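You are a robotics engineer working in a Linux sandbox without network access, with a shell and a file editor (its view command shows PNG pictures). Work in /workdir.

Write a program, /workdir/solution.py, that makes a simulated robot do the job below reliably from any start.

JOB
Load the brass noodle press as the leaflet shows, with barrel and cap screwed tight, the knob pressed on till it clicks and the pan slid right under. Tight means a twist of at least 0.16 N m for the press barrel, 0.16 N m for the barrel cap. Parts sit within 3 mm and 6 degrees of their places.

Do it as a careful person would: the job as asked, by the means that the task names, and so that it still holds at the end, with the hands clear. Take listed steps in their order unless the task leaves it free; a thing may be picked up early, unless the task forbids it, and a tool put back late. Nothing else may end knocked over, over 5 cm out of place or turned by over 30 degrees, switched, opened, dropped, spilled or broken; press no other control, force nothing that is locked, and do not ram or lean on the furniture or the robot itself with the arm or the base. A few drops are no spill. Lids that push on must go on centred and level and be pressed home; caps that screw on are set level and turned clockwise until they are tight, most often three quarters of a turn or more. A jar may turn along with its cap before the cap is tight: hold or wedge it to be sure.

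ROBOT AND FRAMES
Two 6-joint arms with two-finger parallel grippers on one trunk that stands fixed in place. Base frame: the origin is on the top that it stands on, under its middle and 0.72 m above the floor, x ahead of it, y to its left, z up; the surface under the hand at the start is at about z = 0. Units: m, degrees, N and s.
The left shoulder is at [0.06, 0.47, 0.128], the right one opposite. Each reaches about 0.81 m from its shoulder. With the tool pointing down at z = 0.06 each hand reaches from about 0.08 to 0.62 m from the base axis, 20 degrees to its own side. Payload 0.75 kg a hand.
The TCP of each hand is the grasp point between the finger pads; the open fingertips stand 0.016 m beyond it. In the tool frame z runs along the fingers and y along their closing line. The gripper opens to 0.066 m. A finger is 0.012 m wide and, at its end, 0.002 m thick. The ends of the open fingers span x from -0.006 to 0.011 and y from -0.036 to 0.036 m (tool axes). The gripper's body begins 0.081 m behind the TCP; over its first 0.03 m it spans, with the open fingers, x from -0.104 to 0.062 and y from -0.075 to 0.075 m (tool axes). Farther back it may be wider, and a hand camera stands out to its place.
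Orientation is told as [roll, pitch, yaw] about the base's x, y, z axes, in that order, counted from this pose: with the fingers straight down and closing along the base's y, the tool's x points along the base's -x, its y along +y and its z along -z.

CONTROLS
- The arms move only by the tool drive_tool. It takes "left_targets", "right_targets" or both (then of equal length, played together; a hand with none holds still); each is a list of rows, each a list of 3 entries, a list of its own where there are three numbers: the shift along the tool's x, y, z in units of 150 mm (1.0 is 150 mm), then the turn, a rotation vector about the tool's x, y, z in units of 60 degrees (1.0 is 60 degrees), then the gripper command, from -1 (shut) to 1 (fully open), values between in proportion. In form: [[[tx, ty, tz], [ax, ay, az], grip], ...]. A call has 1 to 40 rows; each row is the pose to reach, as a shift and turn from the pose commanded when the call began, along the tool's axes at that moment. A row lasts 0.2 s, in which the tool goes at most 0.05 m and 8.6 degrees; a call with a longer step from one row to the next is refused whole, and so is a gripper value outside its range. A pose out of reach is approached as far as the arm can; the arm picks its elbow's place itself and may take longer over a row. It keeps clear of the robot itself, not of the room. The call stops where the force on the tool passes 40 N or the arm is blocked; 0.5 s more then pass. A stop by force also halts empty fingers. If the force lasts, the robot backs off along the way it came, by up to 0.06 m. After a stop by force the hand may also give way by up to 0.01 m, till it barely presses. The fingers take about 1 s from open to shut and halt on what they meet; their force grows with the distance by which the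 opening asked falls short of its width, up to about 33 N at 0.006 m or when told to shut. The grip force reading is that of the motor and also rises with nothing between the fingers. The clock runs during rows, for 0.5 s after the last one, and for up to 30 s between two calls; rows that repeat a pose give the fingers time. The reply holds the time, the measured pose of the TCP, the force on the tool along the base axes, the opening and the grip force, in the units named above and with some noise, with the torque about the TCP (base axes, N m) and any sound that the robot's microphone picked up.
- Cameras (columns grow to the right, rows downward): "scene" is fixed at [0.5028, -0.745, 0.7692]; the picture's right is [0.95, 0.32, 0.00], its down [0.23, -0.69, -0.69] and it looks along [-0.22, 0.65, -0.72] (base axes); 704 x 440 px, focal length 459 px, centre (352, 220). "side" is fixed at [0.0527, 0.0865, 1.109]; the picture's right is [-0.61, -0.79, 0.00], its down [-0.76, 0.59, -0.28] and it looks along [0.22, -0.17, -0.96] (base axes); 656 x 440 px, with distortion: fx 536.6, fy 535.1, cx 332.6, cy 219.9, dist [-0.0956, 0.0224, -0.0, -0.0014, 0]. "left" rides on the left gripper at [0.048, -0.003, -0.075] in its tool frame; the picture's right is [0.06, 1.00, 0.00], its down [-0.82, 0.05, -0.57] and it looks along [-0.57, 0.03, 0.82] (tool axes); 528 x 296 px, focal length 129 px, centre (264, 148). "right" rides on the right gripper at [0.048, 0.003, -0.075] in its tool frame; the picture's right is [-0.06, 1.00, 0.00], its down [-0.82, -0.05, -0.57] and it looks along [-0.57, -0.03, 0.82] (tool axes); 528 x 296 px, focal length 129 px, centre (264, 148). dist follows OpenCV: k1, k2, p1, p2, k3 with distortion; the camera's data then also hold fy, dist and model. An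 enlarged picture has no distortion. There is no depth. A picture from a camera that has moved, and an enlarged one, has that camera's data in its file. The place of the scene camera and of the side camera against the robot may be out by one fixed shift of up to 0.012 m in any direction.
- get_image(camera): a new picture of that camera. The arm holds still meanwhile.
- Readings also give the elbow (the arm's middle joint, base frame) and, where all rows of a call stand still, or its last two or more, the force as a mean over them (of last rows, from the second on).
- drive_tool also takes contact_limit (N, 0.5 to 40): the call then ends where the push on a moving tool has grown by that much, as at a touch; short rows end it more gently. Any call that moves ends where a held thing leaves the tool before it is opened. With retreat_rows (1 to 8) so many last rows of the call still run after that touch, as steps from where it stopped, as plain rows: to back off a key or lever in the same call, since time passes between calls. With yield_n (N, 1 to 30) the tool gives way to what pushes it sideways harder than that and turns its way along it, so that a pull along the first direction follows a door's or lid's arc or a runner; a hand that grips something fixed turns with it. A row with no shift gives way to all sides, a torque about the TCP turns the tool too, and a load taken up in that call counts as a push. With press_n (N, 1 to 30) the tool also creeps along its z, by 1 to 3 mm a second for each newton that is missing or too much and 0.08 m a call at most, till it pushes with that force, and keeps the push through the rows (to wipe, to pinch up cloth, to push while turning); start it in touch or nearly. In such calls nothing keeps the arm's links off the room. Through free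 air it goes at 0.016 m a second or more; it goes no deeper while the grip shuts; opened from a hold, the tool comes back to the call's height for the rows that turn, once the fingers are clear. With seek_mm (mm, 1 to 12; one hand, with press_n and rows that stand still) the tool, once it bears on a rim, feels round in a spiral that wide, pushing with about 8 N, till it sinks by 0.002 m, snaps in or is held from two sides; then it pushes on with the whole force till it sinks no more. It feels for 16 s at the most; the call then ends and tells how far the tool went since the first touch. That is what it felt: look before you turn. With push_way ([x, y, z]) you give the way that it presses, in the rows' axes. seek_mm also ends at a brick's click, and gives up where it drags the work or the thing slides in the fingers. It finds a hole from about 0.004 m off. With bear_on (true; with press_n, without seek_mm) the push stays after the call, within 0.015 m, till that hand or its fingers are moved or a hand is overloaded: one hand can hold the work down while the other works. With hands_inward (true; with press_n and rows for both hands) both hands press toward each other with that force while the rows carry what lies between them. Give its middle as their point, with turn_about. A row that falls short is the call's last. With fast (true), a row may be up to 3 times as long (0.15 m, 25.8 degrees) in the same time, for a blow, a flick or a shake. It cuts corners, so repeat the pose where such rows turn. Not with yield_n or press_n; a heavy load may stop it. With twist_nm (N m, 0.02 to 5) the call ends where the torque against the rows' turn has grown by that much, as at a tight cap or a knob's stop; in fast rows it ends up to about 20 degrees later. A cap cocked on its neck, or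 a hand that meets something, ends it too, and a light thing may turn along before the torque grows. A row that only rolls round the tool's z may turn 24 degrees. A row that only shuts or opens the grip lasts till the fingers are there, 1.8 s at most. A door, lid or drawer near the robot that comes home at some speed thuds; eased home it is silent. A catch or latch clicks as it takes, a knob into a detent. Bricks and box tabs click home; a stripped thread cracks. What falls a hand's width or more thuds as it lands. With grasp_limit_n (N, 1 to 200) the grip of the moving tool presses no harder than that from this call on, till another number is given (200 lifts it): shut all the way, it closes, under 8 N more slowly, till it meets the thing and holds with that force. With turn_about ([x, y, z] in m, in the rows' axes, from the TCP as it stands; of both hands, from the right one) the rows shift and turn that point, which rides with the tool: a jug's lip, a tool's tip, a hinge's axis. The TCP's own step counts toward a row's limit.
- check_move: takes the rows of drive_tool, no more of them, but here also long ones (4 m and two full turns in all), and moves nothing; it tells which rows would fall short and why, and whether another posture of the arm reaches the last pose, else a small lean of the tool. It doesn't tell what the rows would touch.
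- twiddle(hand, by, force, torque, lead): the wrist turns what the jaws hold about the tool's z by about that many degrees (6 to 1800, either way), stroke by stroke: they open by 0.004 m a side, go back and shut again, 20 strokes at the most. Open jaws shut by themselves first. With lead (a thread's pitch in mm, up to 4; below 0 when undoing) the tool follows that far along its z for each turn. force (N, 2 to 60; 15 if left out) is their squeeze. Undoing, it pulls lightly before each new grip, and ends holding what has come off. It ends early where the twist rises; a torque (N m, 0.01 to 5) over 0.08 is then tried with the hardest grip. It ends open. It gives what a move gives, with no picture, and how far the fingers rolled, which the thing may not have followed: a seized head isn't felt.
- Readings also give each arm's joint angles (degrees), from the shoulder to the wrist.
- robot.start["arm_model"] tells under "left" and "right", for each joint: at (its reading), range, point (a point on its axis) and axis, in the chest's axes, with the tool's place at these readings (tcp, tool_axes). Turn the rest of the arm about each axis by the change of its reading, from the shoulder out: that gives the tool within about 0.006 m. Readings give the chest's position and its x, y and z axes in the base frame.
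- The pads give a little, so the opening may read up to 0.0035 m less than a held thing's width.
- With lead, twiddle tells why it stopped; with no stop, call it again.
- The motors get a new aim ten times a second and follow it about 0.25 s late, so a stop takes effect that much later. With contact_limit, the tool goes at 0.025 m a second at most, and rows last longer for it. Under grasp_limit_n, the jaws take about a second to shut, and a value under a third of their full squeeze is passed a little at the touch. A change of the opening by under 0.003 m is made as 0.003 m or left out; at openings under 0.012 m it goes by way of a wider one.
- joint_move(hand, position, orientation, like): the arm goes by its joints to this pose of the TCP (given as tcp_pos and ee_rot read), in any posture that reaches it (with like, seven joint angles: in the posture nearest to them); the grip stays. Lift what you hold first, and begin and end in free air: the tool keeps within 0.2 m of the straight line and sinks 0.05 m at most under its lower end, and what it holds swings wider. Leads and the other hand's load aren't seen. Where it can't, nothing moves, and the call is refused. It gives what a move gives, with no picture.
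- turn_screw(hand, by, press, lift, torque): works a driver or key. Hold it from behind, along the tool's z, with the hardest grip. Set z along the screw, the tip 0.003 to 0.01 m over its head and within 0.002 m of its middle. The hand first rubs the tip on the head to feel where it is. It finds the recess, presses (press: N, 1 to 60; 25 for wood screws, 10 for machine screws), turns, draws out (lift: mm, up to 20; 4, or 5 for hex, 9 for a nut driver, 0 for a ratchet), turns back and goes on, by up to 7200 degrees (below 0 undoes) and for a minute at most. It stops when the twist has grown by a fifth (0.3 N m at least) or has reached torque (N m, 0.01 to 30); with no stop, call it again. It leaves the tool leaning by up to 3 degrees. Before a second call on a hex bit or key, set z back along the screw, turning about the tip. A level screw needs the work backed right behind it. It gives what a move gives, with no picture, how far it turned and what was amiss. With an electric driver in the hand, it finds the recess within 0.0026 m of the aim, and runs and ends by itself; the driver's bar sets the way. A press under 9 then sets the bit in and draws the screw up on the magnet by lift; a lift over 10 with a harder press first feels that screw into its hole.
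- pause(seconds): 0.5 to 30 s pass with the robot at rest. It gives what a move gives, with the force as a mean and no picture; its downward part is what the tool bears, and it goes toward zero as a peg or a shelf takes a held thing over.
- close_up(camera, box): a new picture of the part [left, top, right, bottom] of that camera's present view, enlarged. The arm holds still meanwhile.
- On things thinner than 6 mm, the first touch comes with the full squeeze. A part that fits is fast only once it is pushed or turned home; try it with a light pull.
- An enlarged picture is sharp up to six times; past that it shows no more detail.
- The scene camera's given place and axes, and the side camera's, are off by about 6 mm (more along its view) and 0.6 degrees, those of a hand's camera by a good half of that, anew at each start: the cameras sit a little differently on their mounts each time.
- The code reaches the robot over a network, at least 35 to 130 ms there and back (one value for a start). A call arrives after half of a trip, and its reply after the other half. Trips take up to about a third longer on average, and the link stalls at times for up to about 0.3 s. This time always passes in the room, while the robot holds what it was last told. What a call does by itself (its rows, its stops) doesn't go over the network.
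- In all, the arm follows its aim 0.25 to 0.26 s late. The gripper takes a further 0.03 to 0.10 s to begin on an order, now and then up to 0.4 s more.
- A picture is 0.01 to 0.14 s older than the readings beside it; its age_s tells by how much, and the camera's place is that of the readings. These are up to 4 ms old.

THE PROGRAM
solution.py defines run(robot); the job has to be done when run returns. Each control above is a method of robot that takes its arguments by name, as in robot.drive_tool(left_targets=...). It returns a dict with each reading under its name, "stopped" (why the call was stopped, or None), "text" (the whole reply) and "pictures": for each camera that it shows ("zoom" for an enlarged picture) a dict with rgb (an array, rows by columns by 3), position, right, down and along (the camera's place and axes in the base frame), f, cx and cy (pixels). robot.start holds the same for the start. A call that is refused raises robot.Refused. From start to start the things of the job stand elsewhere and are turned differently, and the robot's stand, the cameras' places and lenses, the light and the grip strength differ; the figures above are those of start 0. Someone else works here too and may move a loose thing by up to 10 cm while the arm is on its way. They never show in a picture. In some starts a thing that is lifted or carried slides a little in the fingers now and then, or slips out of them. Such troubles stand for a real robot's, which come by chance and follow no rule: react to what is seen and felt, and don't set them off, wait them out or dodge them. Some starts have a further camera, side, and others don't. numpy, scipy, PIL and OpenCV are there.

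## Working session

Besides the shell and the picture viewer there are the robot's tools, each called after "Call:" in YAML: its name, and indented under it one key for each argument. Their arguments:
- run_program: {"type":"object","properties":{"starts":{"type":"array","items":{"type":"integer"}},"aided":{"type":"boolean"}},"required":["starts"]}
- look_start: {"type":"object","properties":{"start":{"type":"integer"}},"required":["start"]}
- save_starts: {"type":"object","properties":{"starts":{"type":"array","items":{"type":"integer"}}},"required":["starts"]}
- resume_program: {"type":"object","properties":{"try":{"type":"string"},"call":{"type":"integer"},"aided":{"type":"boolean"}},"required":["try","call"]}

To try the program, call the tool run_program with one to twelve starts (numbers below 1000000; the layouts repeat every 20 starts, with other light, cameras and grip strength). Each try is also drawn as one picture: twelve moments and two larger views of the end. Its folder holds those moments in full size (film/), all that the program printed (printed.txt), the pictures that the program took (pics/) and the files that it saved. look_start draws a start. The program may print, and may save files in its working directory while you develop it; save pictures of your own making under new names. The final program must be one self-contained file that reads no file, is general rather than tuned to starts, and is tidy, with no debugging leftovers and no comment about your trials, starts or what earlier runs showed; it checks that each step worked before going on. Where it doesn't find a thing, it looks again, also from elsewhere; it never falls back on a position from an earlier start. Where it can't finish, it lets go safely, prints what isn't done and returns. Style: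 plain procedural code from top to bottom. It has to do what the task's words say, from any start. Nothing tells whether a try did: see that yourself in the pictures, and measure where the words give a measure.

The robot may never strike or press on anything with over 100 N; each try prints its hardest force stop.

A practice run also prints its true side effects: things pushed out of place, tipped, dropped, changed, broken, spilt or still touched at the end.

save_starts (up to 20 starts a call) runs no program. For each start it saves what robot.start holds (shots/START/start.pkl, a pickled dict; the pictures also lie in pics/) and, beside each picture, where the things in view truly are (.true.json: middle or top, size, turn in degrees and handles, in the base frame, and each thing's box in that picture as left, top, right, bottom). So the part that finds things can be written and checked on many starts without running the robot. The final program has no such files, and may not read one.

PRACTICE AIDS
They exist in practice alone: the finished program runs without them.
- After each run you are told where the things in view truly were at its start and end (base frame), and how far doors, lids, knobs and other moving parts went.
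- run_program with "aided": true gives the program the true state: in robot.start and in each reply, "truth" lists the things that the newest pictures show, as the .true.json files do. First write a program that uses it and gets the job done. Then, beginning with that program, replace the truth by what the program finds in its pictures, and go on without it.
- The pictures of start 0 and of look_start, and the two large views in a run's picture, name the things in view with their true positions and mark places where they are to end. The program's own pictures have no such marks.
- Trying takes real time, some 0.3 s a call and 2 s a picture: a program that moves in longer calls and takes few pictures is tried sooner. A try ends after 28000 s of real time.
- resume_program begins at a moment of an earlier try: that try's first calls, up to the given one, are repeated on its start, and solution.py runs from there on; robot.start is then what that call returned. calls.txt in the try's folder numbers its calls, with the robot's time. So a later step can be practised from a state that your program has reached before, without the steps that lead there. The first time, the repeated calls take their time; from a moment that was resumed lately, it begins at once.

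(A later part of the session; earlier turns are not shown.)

```bash
cd /workdir && cat src/9_job.py
```

```text
# ---------------------------------------------------------------- fitting parts together

# Heights of a part's foot over the table: where it must be centred, where it comes to rest, where it ends.
HEIGHTS = {"die cup": (0.097, 0.09, 0.09), "dough": (0.107, 0.0932, 0.0932), "barrel": (0.099, 0.096, 0.09),
           "piston": (0.17, 0.138, 0.138), "cap": (0.17, 0.1668, 0.1608), "knob": (0.226, 0.2156, 0.2134)}
ROD_TIP, CAP_HOLE, CAP_TOP, PITCH = 0.088, 0.0115, 0.0164, 0.002


def press_so_far(world):
    """The stand and the parts fitted to it, as one body in the stand's frame."""
    things = world["things"]
    return join(SHAPES["stand"], *[moved(SHAPES[name], inv(things["stand"]) @ things[name]) for name in world["fitted"]])


def views_of_work(world, arm, points, cameras=None):
    """Views of points at the press, each camera set right by the press's outline. The hand's comes first."""
    stand, press = world["things"]["stand"], press_so_far(world)
    others = bodies(world, ["stand", *world["fitted"]])
    views = []
    for camera in [None, *(world["cameras"] if cameras is None else cameras)]:
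        view = look(world, arm, points) if camera is None else look_fixed(world, camera, points)
        found = fit([view], press, stand, [0.002] * 3 + [0.006] * 3, 0.003, others, shift(*np.mean(points, 0)))
        view["sure"] = found["score"] > 0.35 and found["count"] > 25
        view["error"] = stand @ inv(found["pose"]) if view["sure"] else np.eye(4)
        view["pose"] = view["error"] @ view["pose"]
        view["covers"] = [(body, view["error"] @ pose) for body, pose in view["covers"]]
        if camera is None or view["sure"]:
            views.append(view)
    return views


def hand_error(world, arm, name):
    """Where the hand truly is against where its joints tell, as seen on a part at the press."""
    return views_of_work(world, arm, corners(name, world["things"][name], 0.04), [])[0]["error"]


def aim(world, arm, pose):
    """Looks at the held part and the press together; returns the tool pose that would give the part a pose."""
    name, held = arm["held"]
    points = np.concatenate([corners(name, true_tool(arm) @ held, 0.01), corners(name, pose, 0.025)])
    own, *fixed = views_of_work(world, arm, points)
    error = own["error"]
    fit_load(world, arm, [own, *fixed] if own["sure"] else [own], error @ true_tool(arm))
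    if fixed and not own["sure"]:
        told = true_tool(arm) @ arm["held"][1]
        found = fit(fixed, load_shape(arm), told, [0.004, 0.004, 0.002] + [0.01] * 3, 0.005, bodies(world, [name]))
        error = found["pose"] @ inv(told) if found["score"] > 0.35 else error
    return inv(error) @ tool_for(arm, pose, error @ true_tool(arm))


def height_over(arm, goal):
    """How far the held part's foot is above where the goal would have it."""
    return ((true_tool(arm) - goal) @ arm["held"][1])[Z, 3]


def enter(world, arm, gate, depth, short):
    """Centres the held part over a gate and lowers it by depth beyond; it may stay short of that by so much."""
    name = arm["held"][0]
    for _ in range(4):
        goal = aim(world, arm, gate)
        go_straight(arm, raised(goal, 0.012), 0.008)
        creep(arm, raised(goal, 0.006), arm["held"][1][:3, 3], step=0.003)
        goal = aim(world, arm, gate)
        creep(arm, raised(goal, -depth), arm["held"][1][:3, 3], depth)
        goal = aim(world, arm, gate)
        if height_over(arm, goal) < short - depth:
            return
        go_straight(arm, raised(goal, 0.02), 0.008)
    raise Setback(f"the {name} does not go into its place")


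def on_axis(world, height):
    return raised(world["things"]["stand"], height)


def rod_tip(world):
    return shift(*apply(world["things"]["piston"], [0, 0, ROD_TIP]))


def nearest_arm(world):
    return min(world["arms"].values(), key=lambda arm: norm(arm["shoulder"] - world["things"]["stand"][:3, 3]))


def inspect(world, arm, name, guesses):
    """Measures where a part at the press is, and tells whether it shows. The first guess has the benefit of the doubt."""
    views = views_of_work(world, arm, corners(name, guesses[0], 0.025))
    spread = [0.003, 0.003, 0.0005, 0.003, 0.003, 0.03] if name == "pan" else [0.003, 0.003, 0.004, 0.06, 0.06, 0.03]
    fits = [fit(views, SHAPES[name], pose, spread, 0.004, bodies(world, [name])) for pose in guesses]
    found = max(fits, key=lambda entry: entry["score"] + 0.08 * (entry is fits[0]))
    if found["score"] > 0.35:
        world["things"][name] = found["pose"]
    return found["score"] > 0.35


def place_at_press(world, name):
    """A part's foot in the stand's frame."""
    return (inv(world["things"]["stand"]) @ world["things"][name])[:3, 3]


def is_seated(world, name, highest):
    """Tells whether a part stands on the press's axis, at most so high."""
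    place = place_at_press(world, name)
    return (norm(place[:2]) < 0.0035 and HEIGHTS[name][2] - 0.004 < place[Z] < highest
            and lean_of(world["things"][name]) < 6 * DEG)


def check_seat(world, arm, name, height, play):
    shows = inspect(world, arm, name, [on_axis(world, height), world["things"][name]])
    if not shows or not is_seated(world, name, height + play):
        raise Setback(f"the {name} does not seem to sit in its place")


def put_in(world, name):
    """Brings a part to the press, lowers it into its place and lets go."""
    gate, rest, _ = HEIGHTS[name]
    if is_seated(world, name, rest + 0.004):
        return
    top = {"barrel": HEIGHTS["piston"][1], "cap": HEIGHTS["knob"][0]}.get(name, gate)
    arm = fetch(world, name, [on_axis(world, rest), on_axis(world, top + 0.022)])
    if name == "barrel":
        enter(world, arm, on_axis(world, top - 0.008), 0.008, 0.005)
    if name == "cap":
        enter(world, arm, raised(rod_tip(world), -CAP_HOLE), 0.012, 0.006)
    if name in ("dough", "piston"):
        enter(world, arm, on_axis(world, gate), gate - rest - 0.002, 0.003)
    else:
        enter(world, arm, on_axis(world, gate), gate - rest + 0.002, 0.004)
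    let_go(world, arm)
    check_seat(world, arm, name, rest, 0.004)


def screw(world, name):
    """Turns a part that rests on its thread clockwise, stroke by stroke, until it is tight."""
    _, rest, end = HEIGHTS[name]
    axis, arm = world["things"]["stand"][:3, 3], nearest_arm(world)
    bearing = np.arctan2(*(axis - arm["shoulder"])[[Y, X]])
    top, grip = 2 * middle_of(name)[Z], {"barrel": 0.054, "cap": 0.007}[name]
    park(world, other_arm(world, arm))
    arm["asked"] = OPEN
    travel(world, arm, hand_pose(*axis[:2], rest + top + 0.03, bearing, 15 * DEG))
    back = inv(hand_error(world, arm, name))
    go_straight(arm, back @ hand_pose(*axis[:2], rest + grip + 0.01, bearing), 0.01)
    twist, firm, turned = 0.0, 0.0, 0.0
    for stroke in range(7):
        roll(arm, -160 * DEG - arm["command"][5])
        height = max(rest - 0.0017 * stroke, end) + grip
        goal = back @ hand_pose(*axis[:2], height, heading_of(true_tool(arm) @ DOWN))
        go_straight(arm, raised(goal, 0.007), 0.01)
        creep(arm, goal, np.zeros(3), step=0.003)
        set_grip(arm, 0)
        while arm["command"][5] < 150 * DEG and twist < 0.45 and firm < 40 * DEG:
            step = 15 * DEG if twist < 0.18 else 3 * DEG
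            twist, turned = roll(arm, step), turned + step
            firm = firm + step if twist > 0.27 else 0.0
        set_grip(arm, OPEN)
        if twist >= 0.45 or firm >= 40 * DEG:
            break
    roll(arm, -arm["command"][5])
    go_straight(arm, back @ hand_pose(*axis[:2], rest + top + 0.04, bearing, 15 * DEG), 0.01)
    if twist < 0.27:
        raise Setback(f"the {name} does not get tight")
    if turned < 0.85 * (rest - end) / PITCH * 2 * np.pi:
        check_seat(world, arm, name, end, 0.0025)
    world["things"][name] = on_axis(world, end)


def hold_rod(world, arm):
    """Grips the piston's rod with the fingers lying on the cap, so that a push on the rod spares the dough."""
    cap = world["things"]["cap"]
    choices = hand_pose(0, 0, CAP_TOP + 0.009, SPINS, np.array([[-75], [-67.5], [75]]) * DEG) @ shift(*-PAD)
    without_rod = dict(world, things={name: pose for name, pose in world["things"].items() if name != "piston"})
    tool = cap @ best_grip(without_rod, arm, "cap", [cap, raised(cap, 0.005)], choices)
    arm["asked"] = open_width("piston")
    travel(world, arm, raised(tool @ shift(0, 0, -0.07), 0.005))
    for distance in (0.03, 0):
        back = inv(hand_error(world, arm, "cap"))
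        close_in(arm, raised(back @ tool @ shift(0, 0, -distance), 0.003))
    go_straight(arm, raised(back @ tool, -0.009), 0.005, free=False)
    set_grip(arm, 0)
    if abs(arm["opening"] + 0.001 - GRIPS["piston"][1]) > 0.003:
        raise Setback("the fingers missed the rod")


def leave_rod(arm):
    relax(arm)
    set_grip(arm, open_width("piston"))
    go_straight(arm, raised(true_tool(arm), 0.005), 0.005, free=False)
    go_straight(arm, true_tool(arm) @ shift(0, 0, -0.06), 0.012)


def press_knob(world, name):
    """Sets the knob on the rod and presses it until it clicks, while the other hand holds the rod."""
    gate, rest, end = HEIGHTS[name]
    tip = rod_tip(world)
    arm = fetch(world, name, [raised(tip, end - gate), raised(tip, 0.022)])
    holder = other_arm(world, arm)
    enter(world, arm, tip, gate - rest - 0.002, 0.003)
    hold_rod(world, holder)
    joints, begin = true_joints(arm), true_tool(arm)
    for force in range(14, 64, 4):
        reply = push(arm, joints, np.array([0, 0, -force]))
        if any(sound in str(reply.get("heard")) for sound in ("snap", "click")):
            break
        if force == 62 or reply["stopped"] or (begin - true_tool(arm))[Z, 3] > 0.012:
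            raise Setback("the knob did not click")
    relax(arm)
    release(world, arm)
    world["things"][name] = raised(tip, end - gate)
    world["fitted"].add(name)
    go_straight(arm, raised(true_tool(arm), 0.035), 0.01)
    leave_rod(holder)
    park(world, holder)


# The pan's x in the stand's frame: where it may first be let go, where again, and at the back stop.
PAN_STOPS = [-0.0597, -0.0277, -0.0037]


def pan_track(world, first=-np.inf, last=PAN_STOPS[-1]):
    """Poses of the pan from in front of the stand up to the back stop, or a stretch of them.

    The track swerves where the robot's pole is in the way.
    """
    stand, rim = world["things"]["stand"], skin("pan", 0.004)
    rim = rim[rim[:, Z] > 0.036] * [1, 1, 0.5]
    track, side, yaw = [], 0, 0
    for x in np.arange(PAN_STOPS[-1], max(first - 0.006, -0.15), -0.008):
        sides, yaws = np.mgrid[side - 10:side + 11, yaw - 6:yaw + 7].reshape(2, -1)
        poses = stand @ shift(x, sides * MM, 0.014) @ turn(Z, yaws * DEG)
        legs = distance_to(apply(poses, rim), "stand", stand).min(1)
        pole = distance_to(apply(poses, rim), "pole foot", np.eye(4)).min(1)
        cost = np.maximum(1 - legs / 0.003, 0) ** 2 + np.maximum(1 - pole / 0.012, 0) ** 2
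        k = np.argmin(cost + 0.002 * abs(sides) + 0.004 * abs(yaws))
        track, side, yaw = [poses[k]] * int(x < last + 0.001) + track, sides[k], yaws[k]
        if distance_to(apply(raised(poses[k], 0.045), rim), "stand", stand).min() > 0.009:
            break
    return track


def guide(world, arm, track, play=0.002):
    """Leads the held pan through poses, keeping it within play of them. Tells whether it got through."""
    error = aim(world, arm, track[0]) @ arm["held"][1] @ inv(track[0])
    for pose in track:
        goal = error @ pose @ inv(arm["held"][1])
        for _ in range(5):
            short = joints_for(arm, goal) - true_joints(arm)
            drive(arm, steps_between(arm, arm["command"], arm["command"] + 0.8 * short, 0.02))
            off = (inv(error @ pose) @ true_tool(arm) @ arm["held"][1])[:3, 3]
            if off[X] > -0.002 and abs(off[Y]) < play:
                break
        if off[X] < -0.004:
            relax(arm)
            return False
    return True


def enter_pan(world):
    """Carries the pan to the stand and brings its front half in between the legs. Returns the arm."""
    track = pan_track(world, last=PAN_STOPS[0])
    arm = fetch(world, "pan", [*track[::-1], raised(track[0], 0.035)])
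    close_in(arm, raised(aim(world, arm, track[0]), 0.015))
    for side in (0, -0.004, 0.004):
        trial = [pose @ shift(0, side * ramp(k, len(track) - 1, 3), 0.003) for k, pose in enumerate(track)]
        close_in(arm, aim(world, arm, trial[0]))
        if guide(world, arm, trial + track[-1:]):
            return arm
    close_in(arm, raised(aim(world, arm, track[0]), 0.004))
    raise Setback("the pan jams between the legs")


def take_handle(world, track):
    """Grips the handle of the pan that lies in the stand, in a way that suits the track ahead. Returns the arm."""
    choices = np.array([shift(-along, 0, 0) @ grips("pan") for along in (0, 0.01, 0.02)])
    way = [*track[::-1], raised(track[0], 0.05)]
    arm = min(world["arms"].values(), key=lambda arm: effort(world, arm, "pan", way, choices).min())
    park(world, other_arm(world, arm))
    reach_round(world, arm, "pan", best_grip(world, arm, "pan", way, choices))
    grasp(world, arm, "pan")
    return arm


def pan_is_in(world, pose):
    """Tells whether a pan at this pose is in between the legs."""
    x, y, z = (inv(world["things"]["stand"]) @ pose)[:3, 3]
    return PAN_STOPS[0] - 0.015 < x < 0.02 and abs(y) < 0.015 and 0.008 < z < 0.03


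def slide_pan(world, name):
    """Slides the pan under the press, right up to the back stop."""
    seat = world["things"]["stand"] @ shift(PAN_STOPS[-1], 0, 0.014)
    arm, x = None, place_at_press(world, name)[X]
    if not pan_is_in(world, world["things"][name]):
        arm, x = enter_pan(world), PAN_STOPS[0]
    for stop in [stop for stop in PAN_STOPS[1:-1] if stop > x + 0.005] + PAN_STOPS[-1:]:
        track, x = pan_track(world, min(x, stop), stop), stop
        if arm is not None and not np.isfinite(effort(world, arm, name, track, holds(arm)).min()):
            let_go(world, arm)
        if arm is None or arm["held"] is None:
            arm = take_handle(world, track)
        guide(world, arm, track)
    guide(world, arm, [seat @ shift(0.002, 0, 0)], 0.0008)
    let_go(world, arm)
    shows = inspect(world, arm, name, [world["things"][name], seat])
    if not shows or norm((world["things"][name] - seat)[:3, 3]) > 0.0022:
        raise Setback("the pan does not seem to be right under the press")


# ---------------------------------------------------------------- the job

def back_off(world, arm):
    """Brings a hand into free air. It lets go of a pan that is between the legs."""
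    if arm["held"] and arm["held"][0] == "pan" and pan_is_in(world, true_tool(arm) @ arm["held"][1]):
        release(world, arm)
    if arm["held"]:
        lift(world, arm)
    else:
        set_grip(arm, max(arm["asked"], arm["opening"] + 0.025))
        go_straight(arm, raised(true_tool(arm), 0.01) @ shift(0, 0, -0.045), 0.01, free=False)
    reset_command(arm)


def clear_hands(world):
    """After a setback, frees the hands, puts down what they hold and parks them."""
    for arm in world["arms"].values():
        if has_lost(arm):
            name, pose = arm["held"]
            world["things"][name], arm["held"] = true_tool(arm) @ pose, None
    busy = [arm for arm in world["arms"].values() if arm["held"] or not is_parked(arm)]
    for arm in busy:
        relax(arm)
    for arm in sorted(busy, key=lambda arm: arm["held"] is None):
        back_off(world, arm)
    for arm in sorted(busy, key=lambda arm: arm["held"] is not None):
        if arm["held"]:
            put_aside(world, arm)
        park(world, arm)


def find_again(world, name):
    """Finds out where a part is now: at the press if it was there last, else anywhere."""
    last, guesses = world["things"].get(name), []
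    if last is not None and name == "pan" and pan_is_in(world, last):
        guesses = [last]
    if last is not None and name != "pan" and norm(place_at_press(world, name)[:2]) < 0.015:
        gate, rest, end = HEIGHTS[name]
        guesses = [on_axis(world, height) for height in (rest, end, gate)]
    arm = nearest_arm(world)
    for heading in (0, 45, -45) if guesses else ():
        travel(world, arm, viewpoint(world, arm, apply(guesses[0], middle_of(name)), 0.19, heading * DEG, 42 * DEG))
        if inspect(world, arm, name, guesses):
            return
    park(world, arm)
    survey(world, [name], fallen=True)
    if name not in world["things"]:
        raise Setback(f"the {name} is nowhere to be seen")


STEPS = [("die cup", [put_in]), ("dough", [put_in]), ("barrel", [put_in, screw]), ("piston", [put_in]),
         ("cap", [put_in, screw]), ("knob", [press_knob]), ("pan", [slide_pan])]


def fit_part(world, name, actions):
    """Does one step of the leaflet, trying again after setbacks."""
    for attempt in range(7):
        try:
            if attempt > 0:
                clear_hands(world)
            if name not in world["fitted"]:
                if attempt > 0 or name not in world["things"]:
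                    find_again(world, name)
                for action in actions:
                    action(world, name)
            world["fitted"].add(name)
            return
        except (Setback, world["robot"].Refused) as trouble:
            print(f"Setback: {trouble}.")
    raise Setback(f"the {name} could not be fitted")


def run(robot):
    world = new_world(robot)
    try:
        get_bearings(world)
        survey(world, ["leaflet", "colander", "barrel", "cap", "die cup", "knob", "saucer", "dough", "pan", "piston"])
        for name, actions in STEPS:
            fit_part(world, name, actions)
        for arm in world["arms"].values():
            park(world, arm)
        print("The press is loaded.")
        return
    except (Setback, robot.Refused) as trouble:
        print(f"Stopping: {trouble}. Not fitted:", ", ".join(name for name in PARTS if name not in world["fitted"]))
    for _ in range(3):
        try:
            return clear_hands(world)
        except (Setback, robot.Refused) as trouble:
            print(f"The hands are not clear: {trouble}.")
```

```bash
cd /workdir && cat src/5_room.py src/8_handle.py
```

```text
# ---------------------------------------------------------------- keeping clear

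def rod(radius, low, high):
    return (-radius, radius, -radius, radius, low, high, radius)


# Hulls are boxes (x from, to, y from, to, z from, to) with upright edges rounded by a radius.
HULLS = {
    "stand": [(-42, 42, -70, 70, 74, 90, 0), (-85, 62, -78, 78, 0, 14, 0), (-40, 40, 46, 64, 0, 90, 0),
              (-40, 40, -64, -46, 0, 90, 0), (-15, 15, -105, 105, 0, 9, 0), rod(23.5, 90, 97)],
    "die cup": [rod(19, 0, 17)],
    "dough": [rod(15, 0, 45)],
    "barrel": [rod(28, 0, 14.4), rod(23, 0, 80)],
    "piston": [rod(19, 0, 11), rod(5, 0, 88)],
    "cap": [rod(28, 0, 16.4)],
    "knob": [rod(14, 0, 15), rod(21, 15, 31)],
    "pan": [(-50, 50, -43, 43, 0, 40, 9), (-99, -50, -6, 6, 18, 38, 0)],
    "leaflet": [(0, 120, -210, 210, 0, 306, 0)],
    "saucer": [rod(43, 0, 6)],
    "colander": [rod(85, 0, 45), rod(105, 0, 80), rod(122, 80, 125), rod(150, 115, 127)],
    "pole": [rod(18, 0, 900)],
    "pole foot": [rod(50, 0, 43), (-36, 36, -36, 36, 0, 58, 4), rod(32, 0, 98)],
    "arm base": [rod(105, 0, 25), rod(70, 0, 170)],
    "forearm": [rod(45, -60, 340)],
    "hand": [(-9, 16, -40, 40, -25, 16, 0), (-20, 29, -48, 48, -81, -25, 0), (-31, 64, -76, 76, -120, -68, 20),
             (-115, 0, -28, 28, -155, -92, 0), rod(42, -240, -110)],
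}
POLE = shift(0, 0, 0.09) @ turn(Y, -16 * DEG)


def hand_balls(opening):
    """Balls (x, y, z, radius) that fill the gripper, in the tool frame."""
    balls = [(x, y, -90, 19) for x in (-12, 12) for y in range(-57, 58, 19)]
    balls += [(50, 0, -79, 14), (34, 0, -94, 12), (-38, 0, -128, 20), (-60, 0, -128, 20)]
    balls += [(x, y, z, 16) for x, z in [(-76, -136), (-87, -124), (-98, -112)] for y in (-11, 11)]
    balls += [(0, 0, z, 42) for z in (-130, -165, -200)]
    for z in np.linspace(14.3, -70, 13):
        low, high, thick = (np.interp(z, FINGER[:, 0], column) for column in FINGER.T[1:])
        balls += [(x, side * (opening / MM / 2 + y), z, 1) for x in np.linspace(low + 1, high - 1, 3)
                  for y in (1, thick - 1) for side in (1, -1)]
    return np.array(balls) * MM


def skin(name, spacing):
    """Points spread over a thing's edges."""
    edges = SHAPES[name]["edges"]
    points = (edges[:, 0] + np.linspace(0, 1, 25)[:, None, None] * (edges[:, 1] - edges[:, 0])).reshape(-1, 3)
    return points[np.unique(np.round(points / spacing), axis=0, return_index=True)[1]]


def distance_to(points, name, pose):
    """The distance of points from a thing's hull, below 0 inside it."""
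    local, nearest = apply(inv(pose), points) / MM, np.inf
    for *spans, radius in HULLS[name]:
        low, high = np.reshape(spans, (3, 2)).T
        beyond = abs(local - (low + high) / 2) - (high - low) / 2 + [radius, radius, 0]
        across = norm(np.maximum(beyond[..., :2], 0)) + np.minimum(beyond[..., :2].max(-1), 0) - radius
        both = np.stack([across, beyond[..., Z]], -1)
        nearest = np.minimum(nearest, norm(np.maximum(both, 0)) + np.minimum(both.max(-1), 0))
    return nearest * MM


def obstacles(world, skip=()):
    fixed = [("pole", POLE), ("pole foot", np.eye(4))]
    fixed += [("arm base", shift(*arm["shoulder"][:2], 0)) for arm in world["arms"].values()]
    return fixed + [(name, pose) for name, pose in world["things"].items() if name not in skip]


def other_arm(world, arm):
    return next(other for other in world["arms"].values() if other is not arm)


def clearance(world, arm, joints, balls, skip=()):
    """For each set of true joint angles, the least gap between arm and room."""
    forearm, tool = links(arm, np.atleast_2d(joints))
    points = np.concatenate([apply(tool, balls[:, :3]), apply(forearm, np.outer([0.1, 0.17, 0.24], [0, 0, 1]))], 1)
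    radii = np.r_[balls[:, 3], [0.04] * 3]
    gaps = points[..., Z] + 0.006 * (radii < 0.002)
    other = other_arm(world, arm)
    for name, pose in [*obstacles(world, skip), *zip(("forearm", "hand"), links(other, true_joints(other)))]:
        near = norm(points - pose[:3, 3]).min(1) < norm(np.abs(HULLS[name]).max(0)[:6].reshape(3, 2).max(1)) * MM + 0.1
        gaps[near] = np.minimum(gaps[near], distance_to(points[near], name, pose))
    return np.minimum((gaps - radii).min(1), 0.05)


def arm_balls(arm):
    """The balls of the hand, and points on what it holds as balls of no size."""
    points = apply(arm["held"][1], skin(arm["held"][0], 0.012)) if arm["held"] else np.zeros((0, 3))
    return np.concatenate([hand_balls(arm["opening"]), np.pad(points, [(0, 0), (0, 1)])])


def find_route(world, arm, ends, wide):
    """The shortest free route between two sets of true joint angles, over a cloud of waypoints; or None.

    Away from the ends it keeps a gap as wide as given to everything.
    """
    balls, random = arm_balls(arm), np.random.default_rng(int(wide / MM))
    gaps, spots = clearance(world, arm, ends, balls), tool_at(arm, ends)[:, :3, 3]

    def free(joints):
        away = norm(tool_at(arm, joints)[:, None, :3, 3] - spots)
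        return clearance(world, arm, joints, balls) > np.minimum((gaps - 0.002 + 4 * wide * away).min(1), wide)

    def passable(first, last):
        path = np.array(steps_between(arm, first, last, 0.012))
        return all(free(path[k::4]).all() for k in (2, 0, 1, 3) if k < len(path))

    @lru_cache(None)
    def linked(i, j):
        return i == j or passable(points[i], points[j])

    if passable(*ends):
        return ends[1:]
    shares = np.clip(random.uniform(-0.7, 1.7, (240, 1)) + np.eye(6)[5] * random.normal(0, 0.4, (240, 1)), 0, 1)
    sideways = 0.6 + 2 * norm(spots[1] - spots[0])
    offsets = random.normal((0, 0, 0.9), (sideways, sideways, 0.6), (240, 3)) * random.uniform(0.02, 0.16, (240, 1))
    points = joints_for(arm, shift(*offsets.T) @ tool_at(arm, ends[0] + shares * (ends[1] - ends[0])))
    points = np.concatenate([ends, points[(slack(arm, points) > 0) & free(points)]])
    lengths = norm((points[:, None] - points) * [1, 1, 1, 0.6, 0.6, 0.2]) + 0.05 * (1 - np.eye(len(points)))
    order = np.argsort(lengths[0, :, None] + lengths + lengths[1], axis=None)
    for i, j in zip(*np.unravel_index(order, lengths.shape)):
        if linked.cache_info().misses < 600 and linked(0, i) and linked(j, 1) and linked(i, j):
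            return points[[k for k in dict.fromkeys((i, j, 1)) if k != 0]]
    return None


def travel(world, arm, goal):
    """Moves the tool to a pose through free air."""
    ends = np.array([true_joints(arm), joints_for(arm, goal)])
    if slack(arm, ends[1]) < -2 * DEG:
        raise Setback(f"the {arm['hand']} arm cannot reach the place")
    for wide in (0.025, 0.018, 0.013, 0.009):
        route = find_route(world, arm, ends, wide)
        if route is not None:
            return follow(arm, route, 0.045 if arm["held"] is None else 0.035)
    raise Setback(f"the {arm['hand']} arm has no free way")


def parking(arm):
    return hand_pose(0.24, 0.48 * SIDE[arm["hand"]], 0.3)


def is_parked(arm):
    return norm(true_tool(arm)[:3, 3] - parking(arm)[:3, 3]) < 0.05


def park(world, arm):
    if not is_parked(arm):
        travel(world, arm, parking(arm))


# ---------------------------------------------------------------- planning grips

# For each part: height of the pads on its axis, its width there, and the grip's force.
GRIPS = {"die cup": (0.016, 0.038, 200), "dough": (0.034, 0.03, 3), "barrel": (0.055, 0.0458, 200),
         "piston": (0.072, 0.0098, 200), "cap": (0.012, 0.0556, 200), "knob": (0.022, 0.042, 200),
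         "pan": (0.026, 0.014, 200)}
TILTS, SPINS = np.arange(-90, 91, 7.5) * DEG, np.arange(0, 360, 15) * DEG


def grips(name):
    """Tool poses in a part's frame, by kind and spin. The spins of one kind hold a round part alike."""
    if name == "pan":
        flips = turn(Z, np.array([0, np.pi]))[:, None]
        return (hand_pose(-0.065, 0, GRIPS[name][0], 0, TILTS[9:21]) @ shift(*-PAD) @ flips).reshape(-1, 1, 4, 4)
    return hand_pose(0, 0, GRIPS[name][0], SPINS[None], TILTS[:, None]) @ shift(*-PAD)


def open_width(name):
    return min(GRIPS[name][1] + (0.02 if name == "pan" else 0.03), OPEN)


def effort(world, arm, name, poses, choices):
    """How awkward each of the grips is for taking a part through the poses; inf where it cannot."""
    tools = np.array([pose @ choices for pose in poses])
    joints = joints_for(arm, tools)
    room, tilt = slack(arm, joints).min(0), lean_of(tools[0] @ DOWN)
    good = (room > 1 * DEG) & (np.abs(np.diff(joints, axis=0)).max((0, -1)) < 60 * DEG) & (tilt < 80 * DEG)
    gaps = np.zeros(room.shape)
    if good.any():
        gaps[good] = clearance(world, arm, joints[:, good].reshape(-1, 6), hand_balls(open_width(name)),
                               [name]).reshape(len(tools), -1).min(0)
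    cost = (ramp(room, 15 * DEG, 0) ** 2 + 2 * ramp(joints[..., 2].min(0), 70 * DEG, 17 * DEG) ** 2
            + 2 * ramp(gaps, 0.025, 0) ** 2 + tilt ** 2 + 3 * abs(tools[0, ..., Z, Y])
            + 0.1 * abs(joints[0, ..., 3]) + 0.1 * abs(joints[0, ..., 5]))
    return np.where(good & (gaps > 0.002), cost, np.inf)


def best_grip(world, arm, name, poses, choices):
    costs = effort(world, arm, name, poses, choices)
    if not np.isfinite(costs.min()):
        raise Setback(f"the {arm['hand']} hand has no grip for the {name}")
    return choices[np.unravel_index(np.argmin(costs), costs.shape)]


def lifting(pose):
    return [pose, raised(pose, 0.05)]


def efforts(world, name, poses):
    """The least effort for each arm and kind of grip."""
    return np.array([effort(world, arm, name, poses, grips(name)).min(1) for arm in world["arms"].values()])


def rest_places(world, name, lean):
    """Poses on the table with room for a part and a hand, the handiest first."""
    spots = np.stack(np.meshgrid(np.arange(0.08, 0.46, 0.02), np.arange(-0.4, 0.41, 0.02), [0.0]), -1).reshape(-1, 3)
    others = obstacles(world, [name])
    gaps = np.min([distance_to(spots, *thing) for thing in others], 0)
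    chosen = []
    for k in np.argsort(0.15 * abs(spots[:, Y]) + 0.1 * abs(spots[:, X] - 0.22) - np.minimum(gaps, 0.11)):
        if gaps[k] > 0.04 and all(norm(spots[k] - spot) > 0.08 for spot in chosen):
            chosen.append(spots[k])
    headings = range(0, 360, 45 if lean or name == "pan" else 360)
    places = [at_rest(name, spot, lean, heading * DEG) for spot in chosen[:7] for heading in headings]
    points = skin(name, 0.012)
    return [place for place in places if min(distance_to(apply(place, points), *thing).min() for thing in others) > 0.02]


def plan(world, name, way):
    """Chooses arm and kind of grip to take a part along a way.

    Where no single grip does that well, it also gives a place to put the part down in between.
    """
    pose = world["things"][name]
    first, last = efforts(world, name, lifting(pose)), efforts(world, name, way)
    costs, rest = first + last, None
    least, floor = costs.min(), first.min() + last.min()
    for lean in (0, *[lean for lean in LEANS[name] if abs(lean - 90) < 30 and lean_of(pose) > 45 * DEG]):
        for place in rest_places(world, name, lean) if least > floor + 3 else ():
            between = efforts(world, name, lifting(place))
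            total = (first + between).min() + (between + last).min() + 1
            if total < least:
                least, costs, rest = total, first + between, place
    if not np.isfinite(least):
        raise Setback(f"no hand can take the {name} from where it is")
    which, kind = np.unravel_index(np.argmin(costs), costs.shape)
    return list(world["arms"].values())[which], kind, rest


# ---------------------------------------------------------------- taking and leaving

def refit(world, arm, name, reach):
    """Looks at a part and corrects its pose, which may be off by reach."""
    body, pose, others = SHAPES[name], world["things"][name], bodies(world, [name])
    view = look(world, arm, corners(name, pose, 1.5 * reach))
    if reach > 0.005 and name != "pan":
        pose = slide(view, body, pose, reach, open_part(view, bodies(world, [name, "saucer"])))[0]
    found = fit([view], body, pose, [reach, reach, 0.001, 0.008, 0.008, 0.15], 0.5 * reach, others)
    if found["score"] < 0.4:
        raise Setback(f"the {name} is not where it was")
    world["things"][name] = found["pose"]


def load_shape(arm):
    """The held part's body. The dough is as thin as the fingers have squeezed it."""
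    name, pose = arm["held"]
    thin = min(arm["opening"] / GRIPS[name][1], 1) if name == "dough" else 1
    return moved(SHAPES[name], inv(pose) @ np.diag([1, thin, 1, 1]) @ pose)


def fit_load(world, arm, views, tool):
    """Measures how the held part sits in the fingers. Where the views do not show it, the last measure stands."""
    name, pose = arm["held"]
    body, others, best = load_shape(arm), bodies(world, [name]), dict(score=0.0)
    for size in (1, 3):
        if best["score"] < 0.6:
            spread = [0.002 * size, 0.001, 0.002 * size, 0.012, 0.04 * size, 0.02]
            found = fit(views, body, tool @ pose, spread, 0.003 * size, others, tool @ shift(*PAD))
            best = found if found["score"] > best["score"] + 0.05 else best
    if best["score"] > 0.35:
        arm["held"] = name, inv(tool) @ best["pose"]


def see_load(world, arm):
    name, pose = arm["held"]
    view = look(world, arm, corners(name, true_tool(arm) @ pose, 0.008))
    fit_load(world, arm, [view], view["tool"])


def reach_round(world, arm, name, grip):
    """Brings the open fingers down on both sides of a part, looking at it on the way."""
    things = world["things"]
    tool = things[name] @ grip
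    above = corners(name, things[name])[:, Z].max() - apply(tool, PAD)[Z] + 0.02
    arm["asked"] = open_width(name)
    travel(world, arm, raised(tool, above + 0.015))
    for height, reach in [(above, 0.005), (0.008, 0.004)]:
        refit(world, arm, name, reach)
        creep(arm, raised(things[name] @ grip, height), PAD, step=0.004, give=0.012)
    refit(world, arm, name, 0.003)
    if creep(arm, things[name] @ grip, PAD) > 0.003:
        raise Setback(f"the fingers do not get round the {name}")


def grasp(world, arm, name):
    """Shuts the fingers on a part and checks its width."""
    _, width, force = GRIPS[name]
    pose = inv(true_tool(arm)) @ world["things"][name]
    set_grip(arm, 0, force)
    if not width - (0.009 if name == "dough" else 0.005) < arm["opening"] < width + 0.003:
        raise Setback(f"the fingers missed the {name}")
    gripped = [-0.065 * (name == "pan"), 0, GRIPS[name][0]]
    arm["held"], arm["gripped"] = (name, shift(0, -apply(pose, gripped)[Y], 0) @ pose), arm["opening"]
    del world["things"][name]


def lift(world, arm):
    """Lifts the held part straight up until it is clear of everything."""
    name, pose = arm["held"]
    points = apply(true_tool(arm) @ pose, skin(name, 0.012))
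    for height in (0.04, 0.06, 0.08):
        if min(distance_to(points + [0, 0, height], *thing).min() for thing in obstacles(world)) > 0.007:
            break
    go_straight(arm, raised(true_tool(arm), height), 0.01)


def take(world, arm, name, kind):
    """Grips a part and lifts it."""
    things = world["things"]
    tool = things[name] @ best_grip(world, arm, name, lifting(things[name]), grips(name)[kind])
    bearing = np.arctan2(*(tool[:3, 3] - arm["shoulder"])[[Y, X]])
    heading = (heading_of(tool @ DOWN) - bearing + np.pi) % (2 * np.pi) - np.pi
    arm["asked"] = OPEN
    travel(world, arm, viewpoint(world, arm, apply(things[name], middle_of(name)), 0.22, heading, lean_of(tool @ DOWN)))
    refit(world, arm, name, 0.02)
    reach_round(world, arm, name, best_grip(world, arm, name, lifting(things[name]), grips(name)[kind]))
    grasp(world, arm, name)
    lift(world, arm)
    see_load(world, arm)


def release(world, arm):
    name, pose = arm["held"]
    world["things"][name], arm["held"] = true_tool(arm) @ pose, None
    set_grip(arm, open_width(name))


def let_go(world, arm):
    """Opens the fingers and lifts them off the part."""
    release(world, arm)
    go_straight(arm, raised(true_tool(arm), 0.035), 0.01)


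def holds(arm):
    """The tool's poses in the held part's frame; a round part may be spun."""
    name, pose = arm["held"]
    return turn(Z, np.zeros(1) if name == "pan" else SPINS) @ inv(pose)


def carry(world, arm, way):
    """Brings the held part to the last pose of a way, spun so that the arm can go the rest of it."""
    travel(world, arm, way[-1] @ best_grip(world, arm, arm["held"][0], way, holds(arm)))


def tool_for(arm, pose, tool):
    """The tool pose that gives the held part a pose, a round part spun as it is at the given tool pose."""
    name, held = arm["held"]
    return pose @ turn(Z, 0 if name == "pan" else heading_of(levelled(inv(pose) @ tool @ held))) @ inv(held)


def put_down(world, arm, place):
    name = arm["held"][0]
    carry(world, arm, lifting(place))
    see_load(world, arm)
    goal = tool_for(arm, place, true_tool(arm))
    go_straight(arm, raised(goal, 0.012), 0.01)
    creep(arm, raised(goal, -0.001 if name == "dough" else -0.005), PAD)
    let_go(world, arm)
    pose = world["things"][name]
    world["things"][name] = raised(pose, place[Z, 3] - pose[Z, 3])


def fetch(world, name, way):
    """Gets a part into a hand that can take it along the way, and brings it to the way's last pose."""
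    for _ in range(4):
        for arm in world["arms"].values():
            if arm["held"] and np.isfinite(effort(world, arm, name, way, holds(arm)).min()):
                carry(world, arm, way)
                return arm
            if arm["held"]:
                put_aside(world, arm)
        if name == "dough":
            ends = [world["things"][name] @ end for end in (np.eye(4), shift(*2 * middle_of(name)) @ DOWN)]
            world["things"][name] = min(ends, key=lambda end: (efforts(world, name, lifting(end))
                                                               + efforts(world, name, way)).min() + lean_of(end))
        arm, kind, rest = plan(world, name, way)
        park(world, other_arm(world, arm))
        take(world, arm, name, kind)
        if rest is not None:
            put_down(world, arm, rest)
    raise Setback(f"no grip brings the {name} to the press")


def put_aside(world, arm):
    """Puts the held part down on a free spot of the table."""
    name = arm["held"][0]
    for place in [place for lean in LEANS[name] for place in rest_places(world, name, lean)]:
        if np.isfinite(effort(world, arm, name, lifting(place), holds(arm)).min()):
            return put_down(world, arm, place)
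    raise Setback(f"there is no place to put the {name} down")
```

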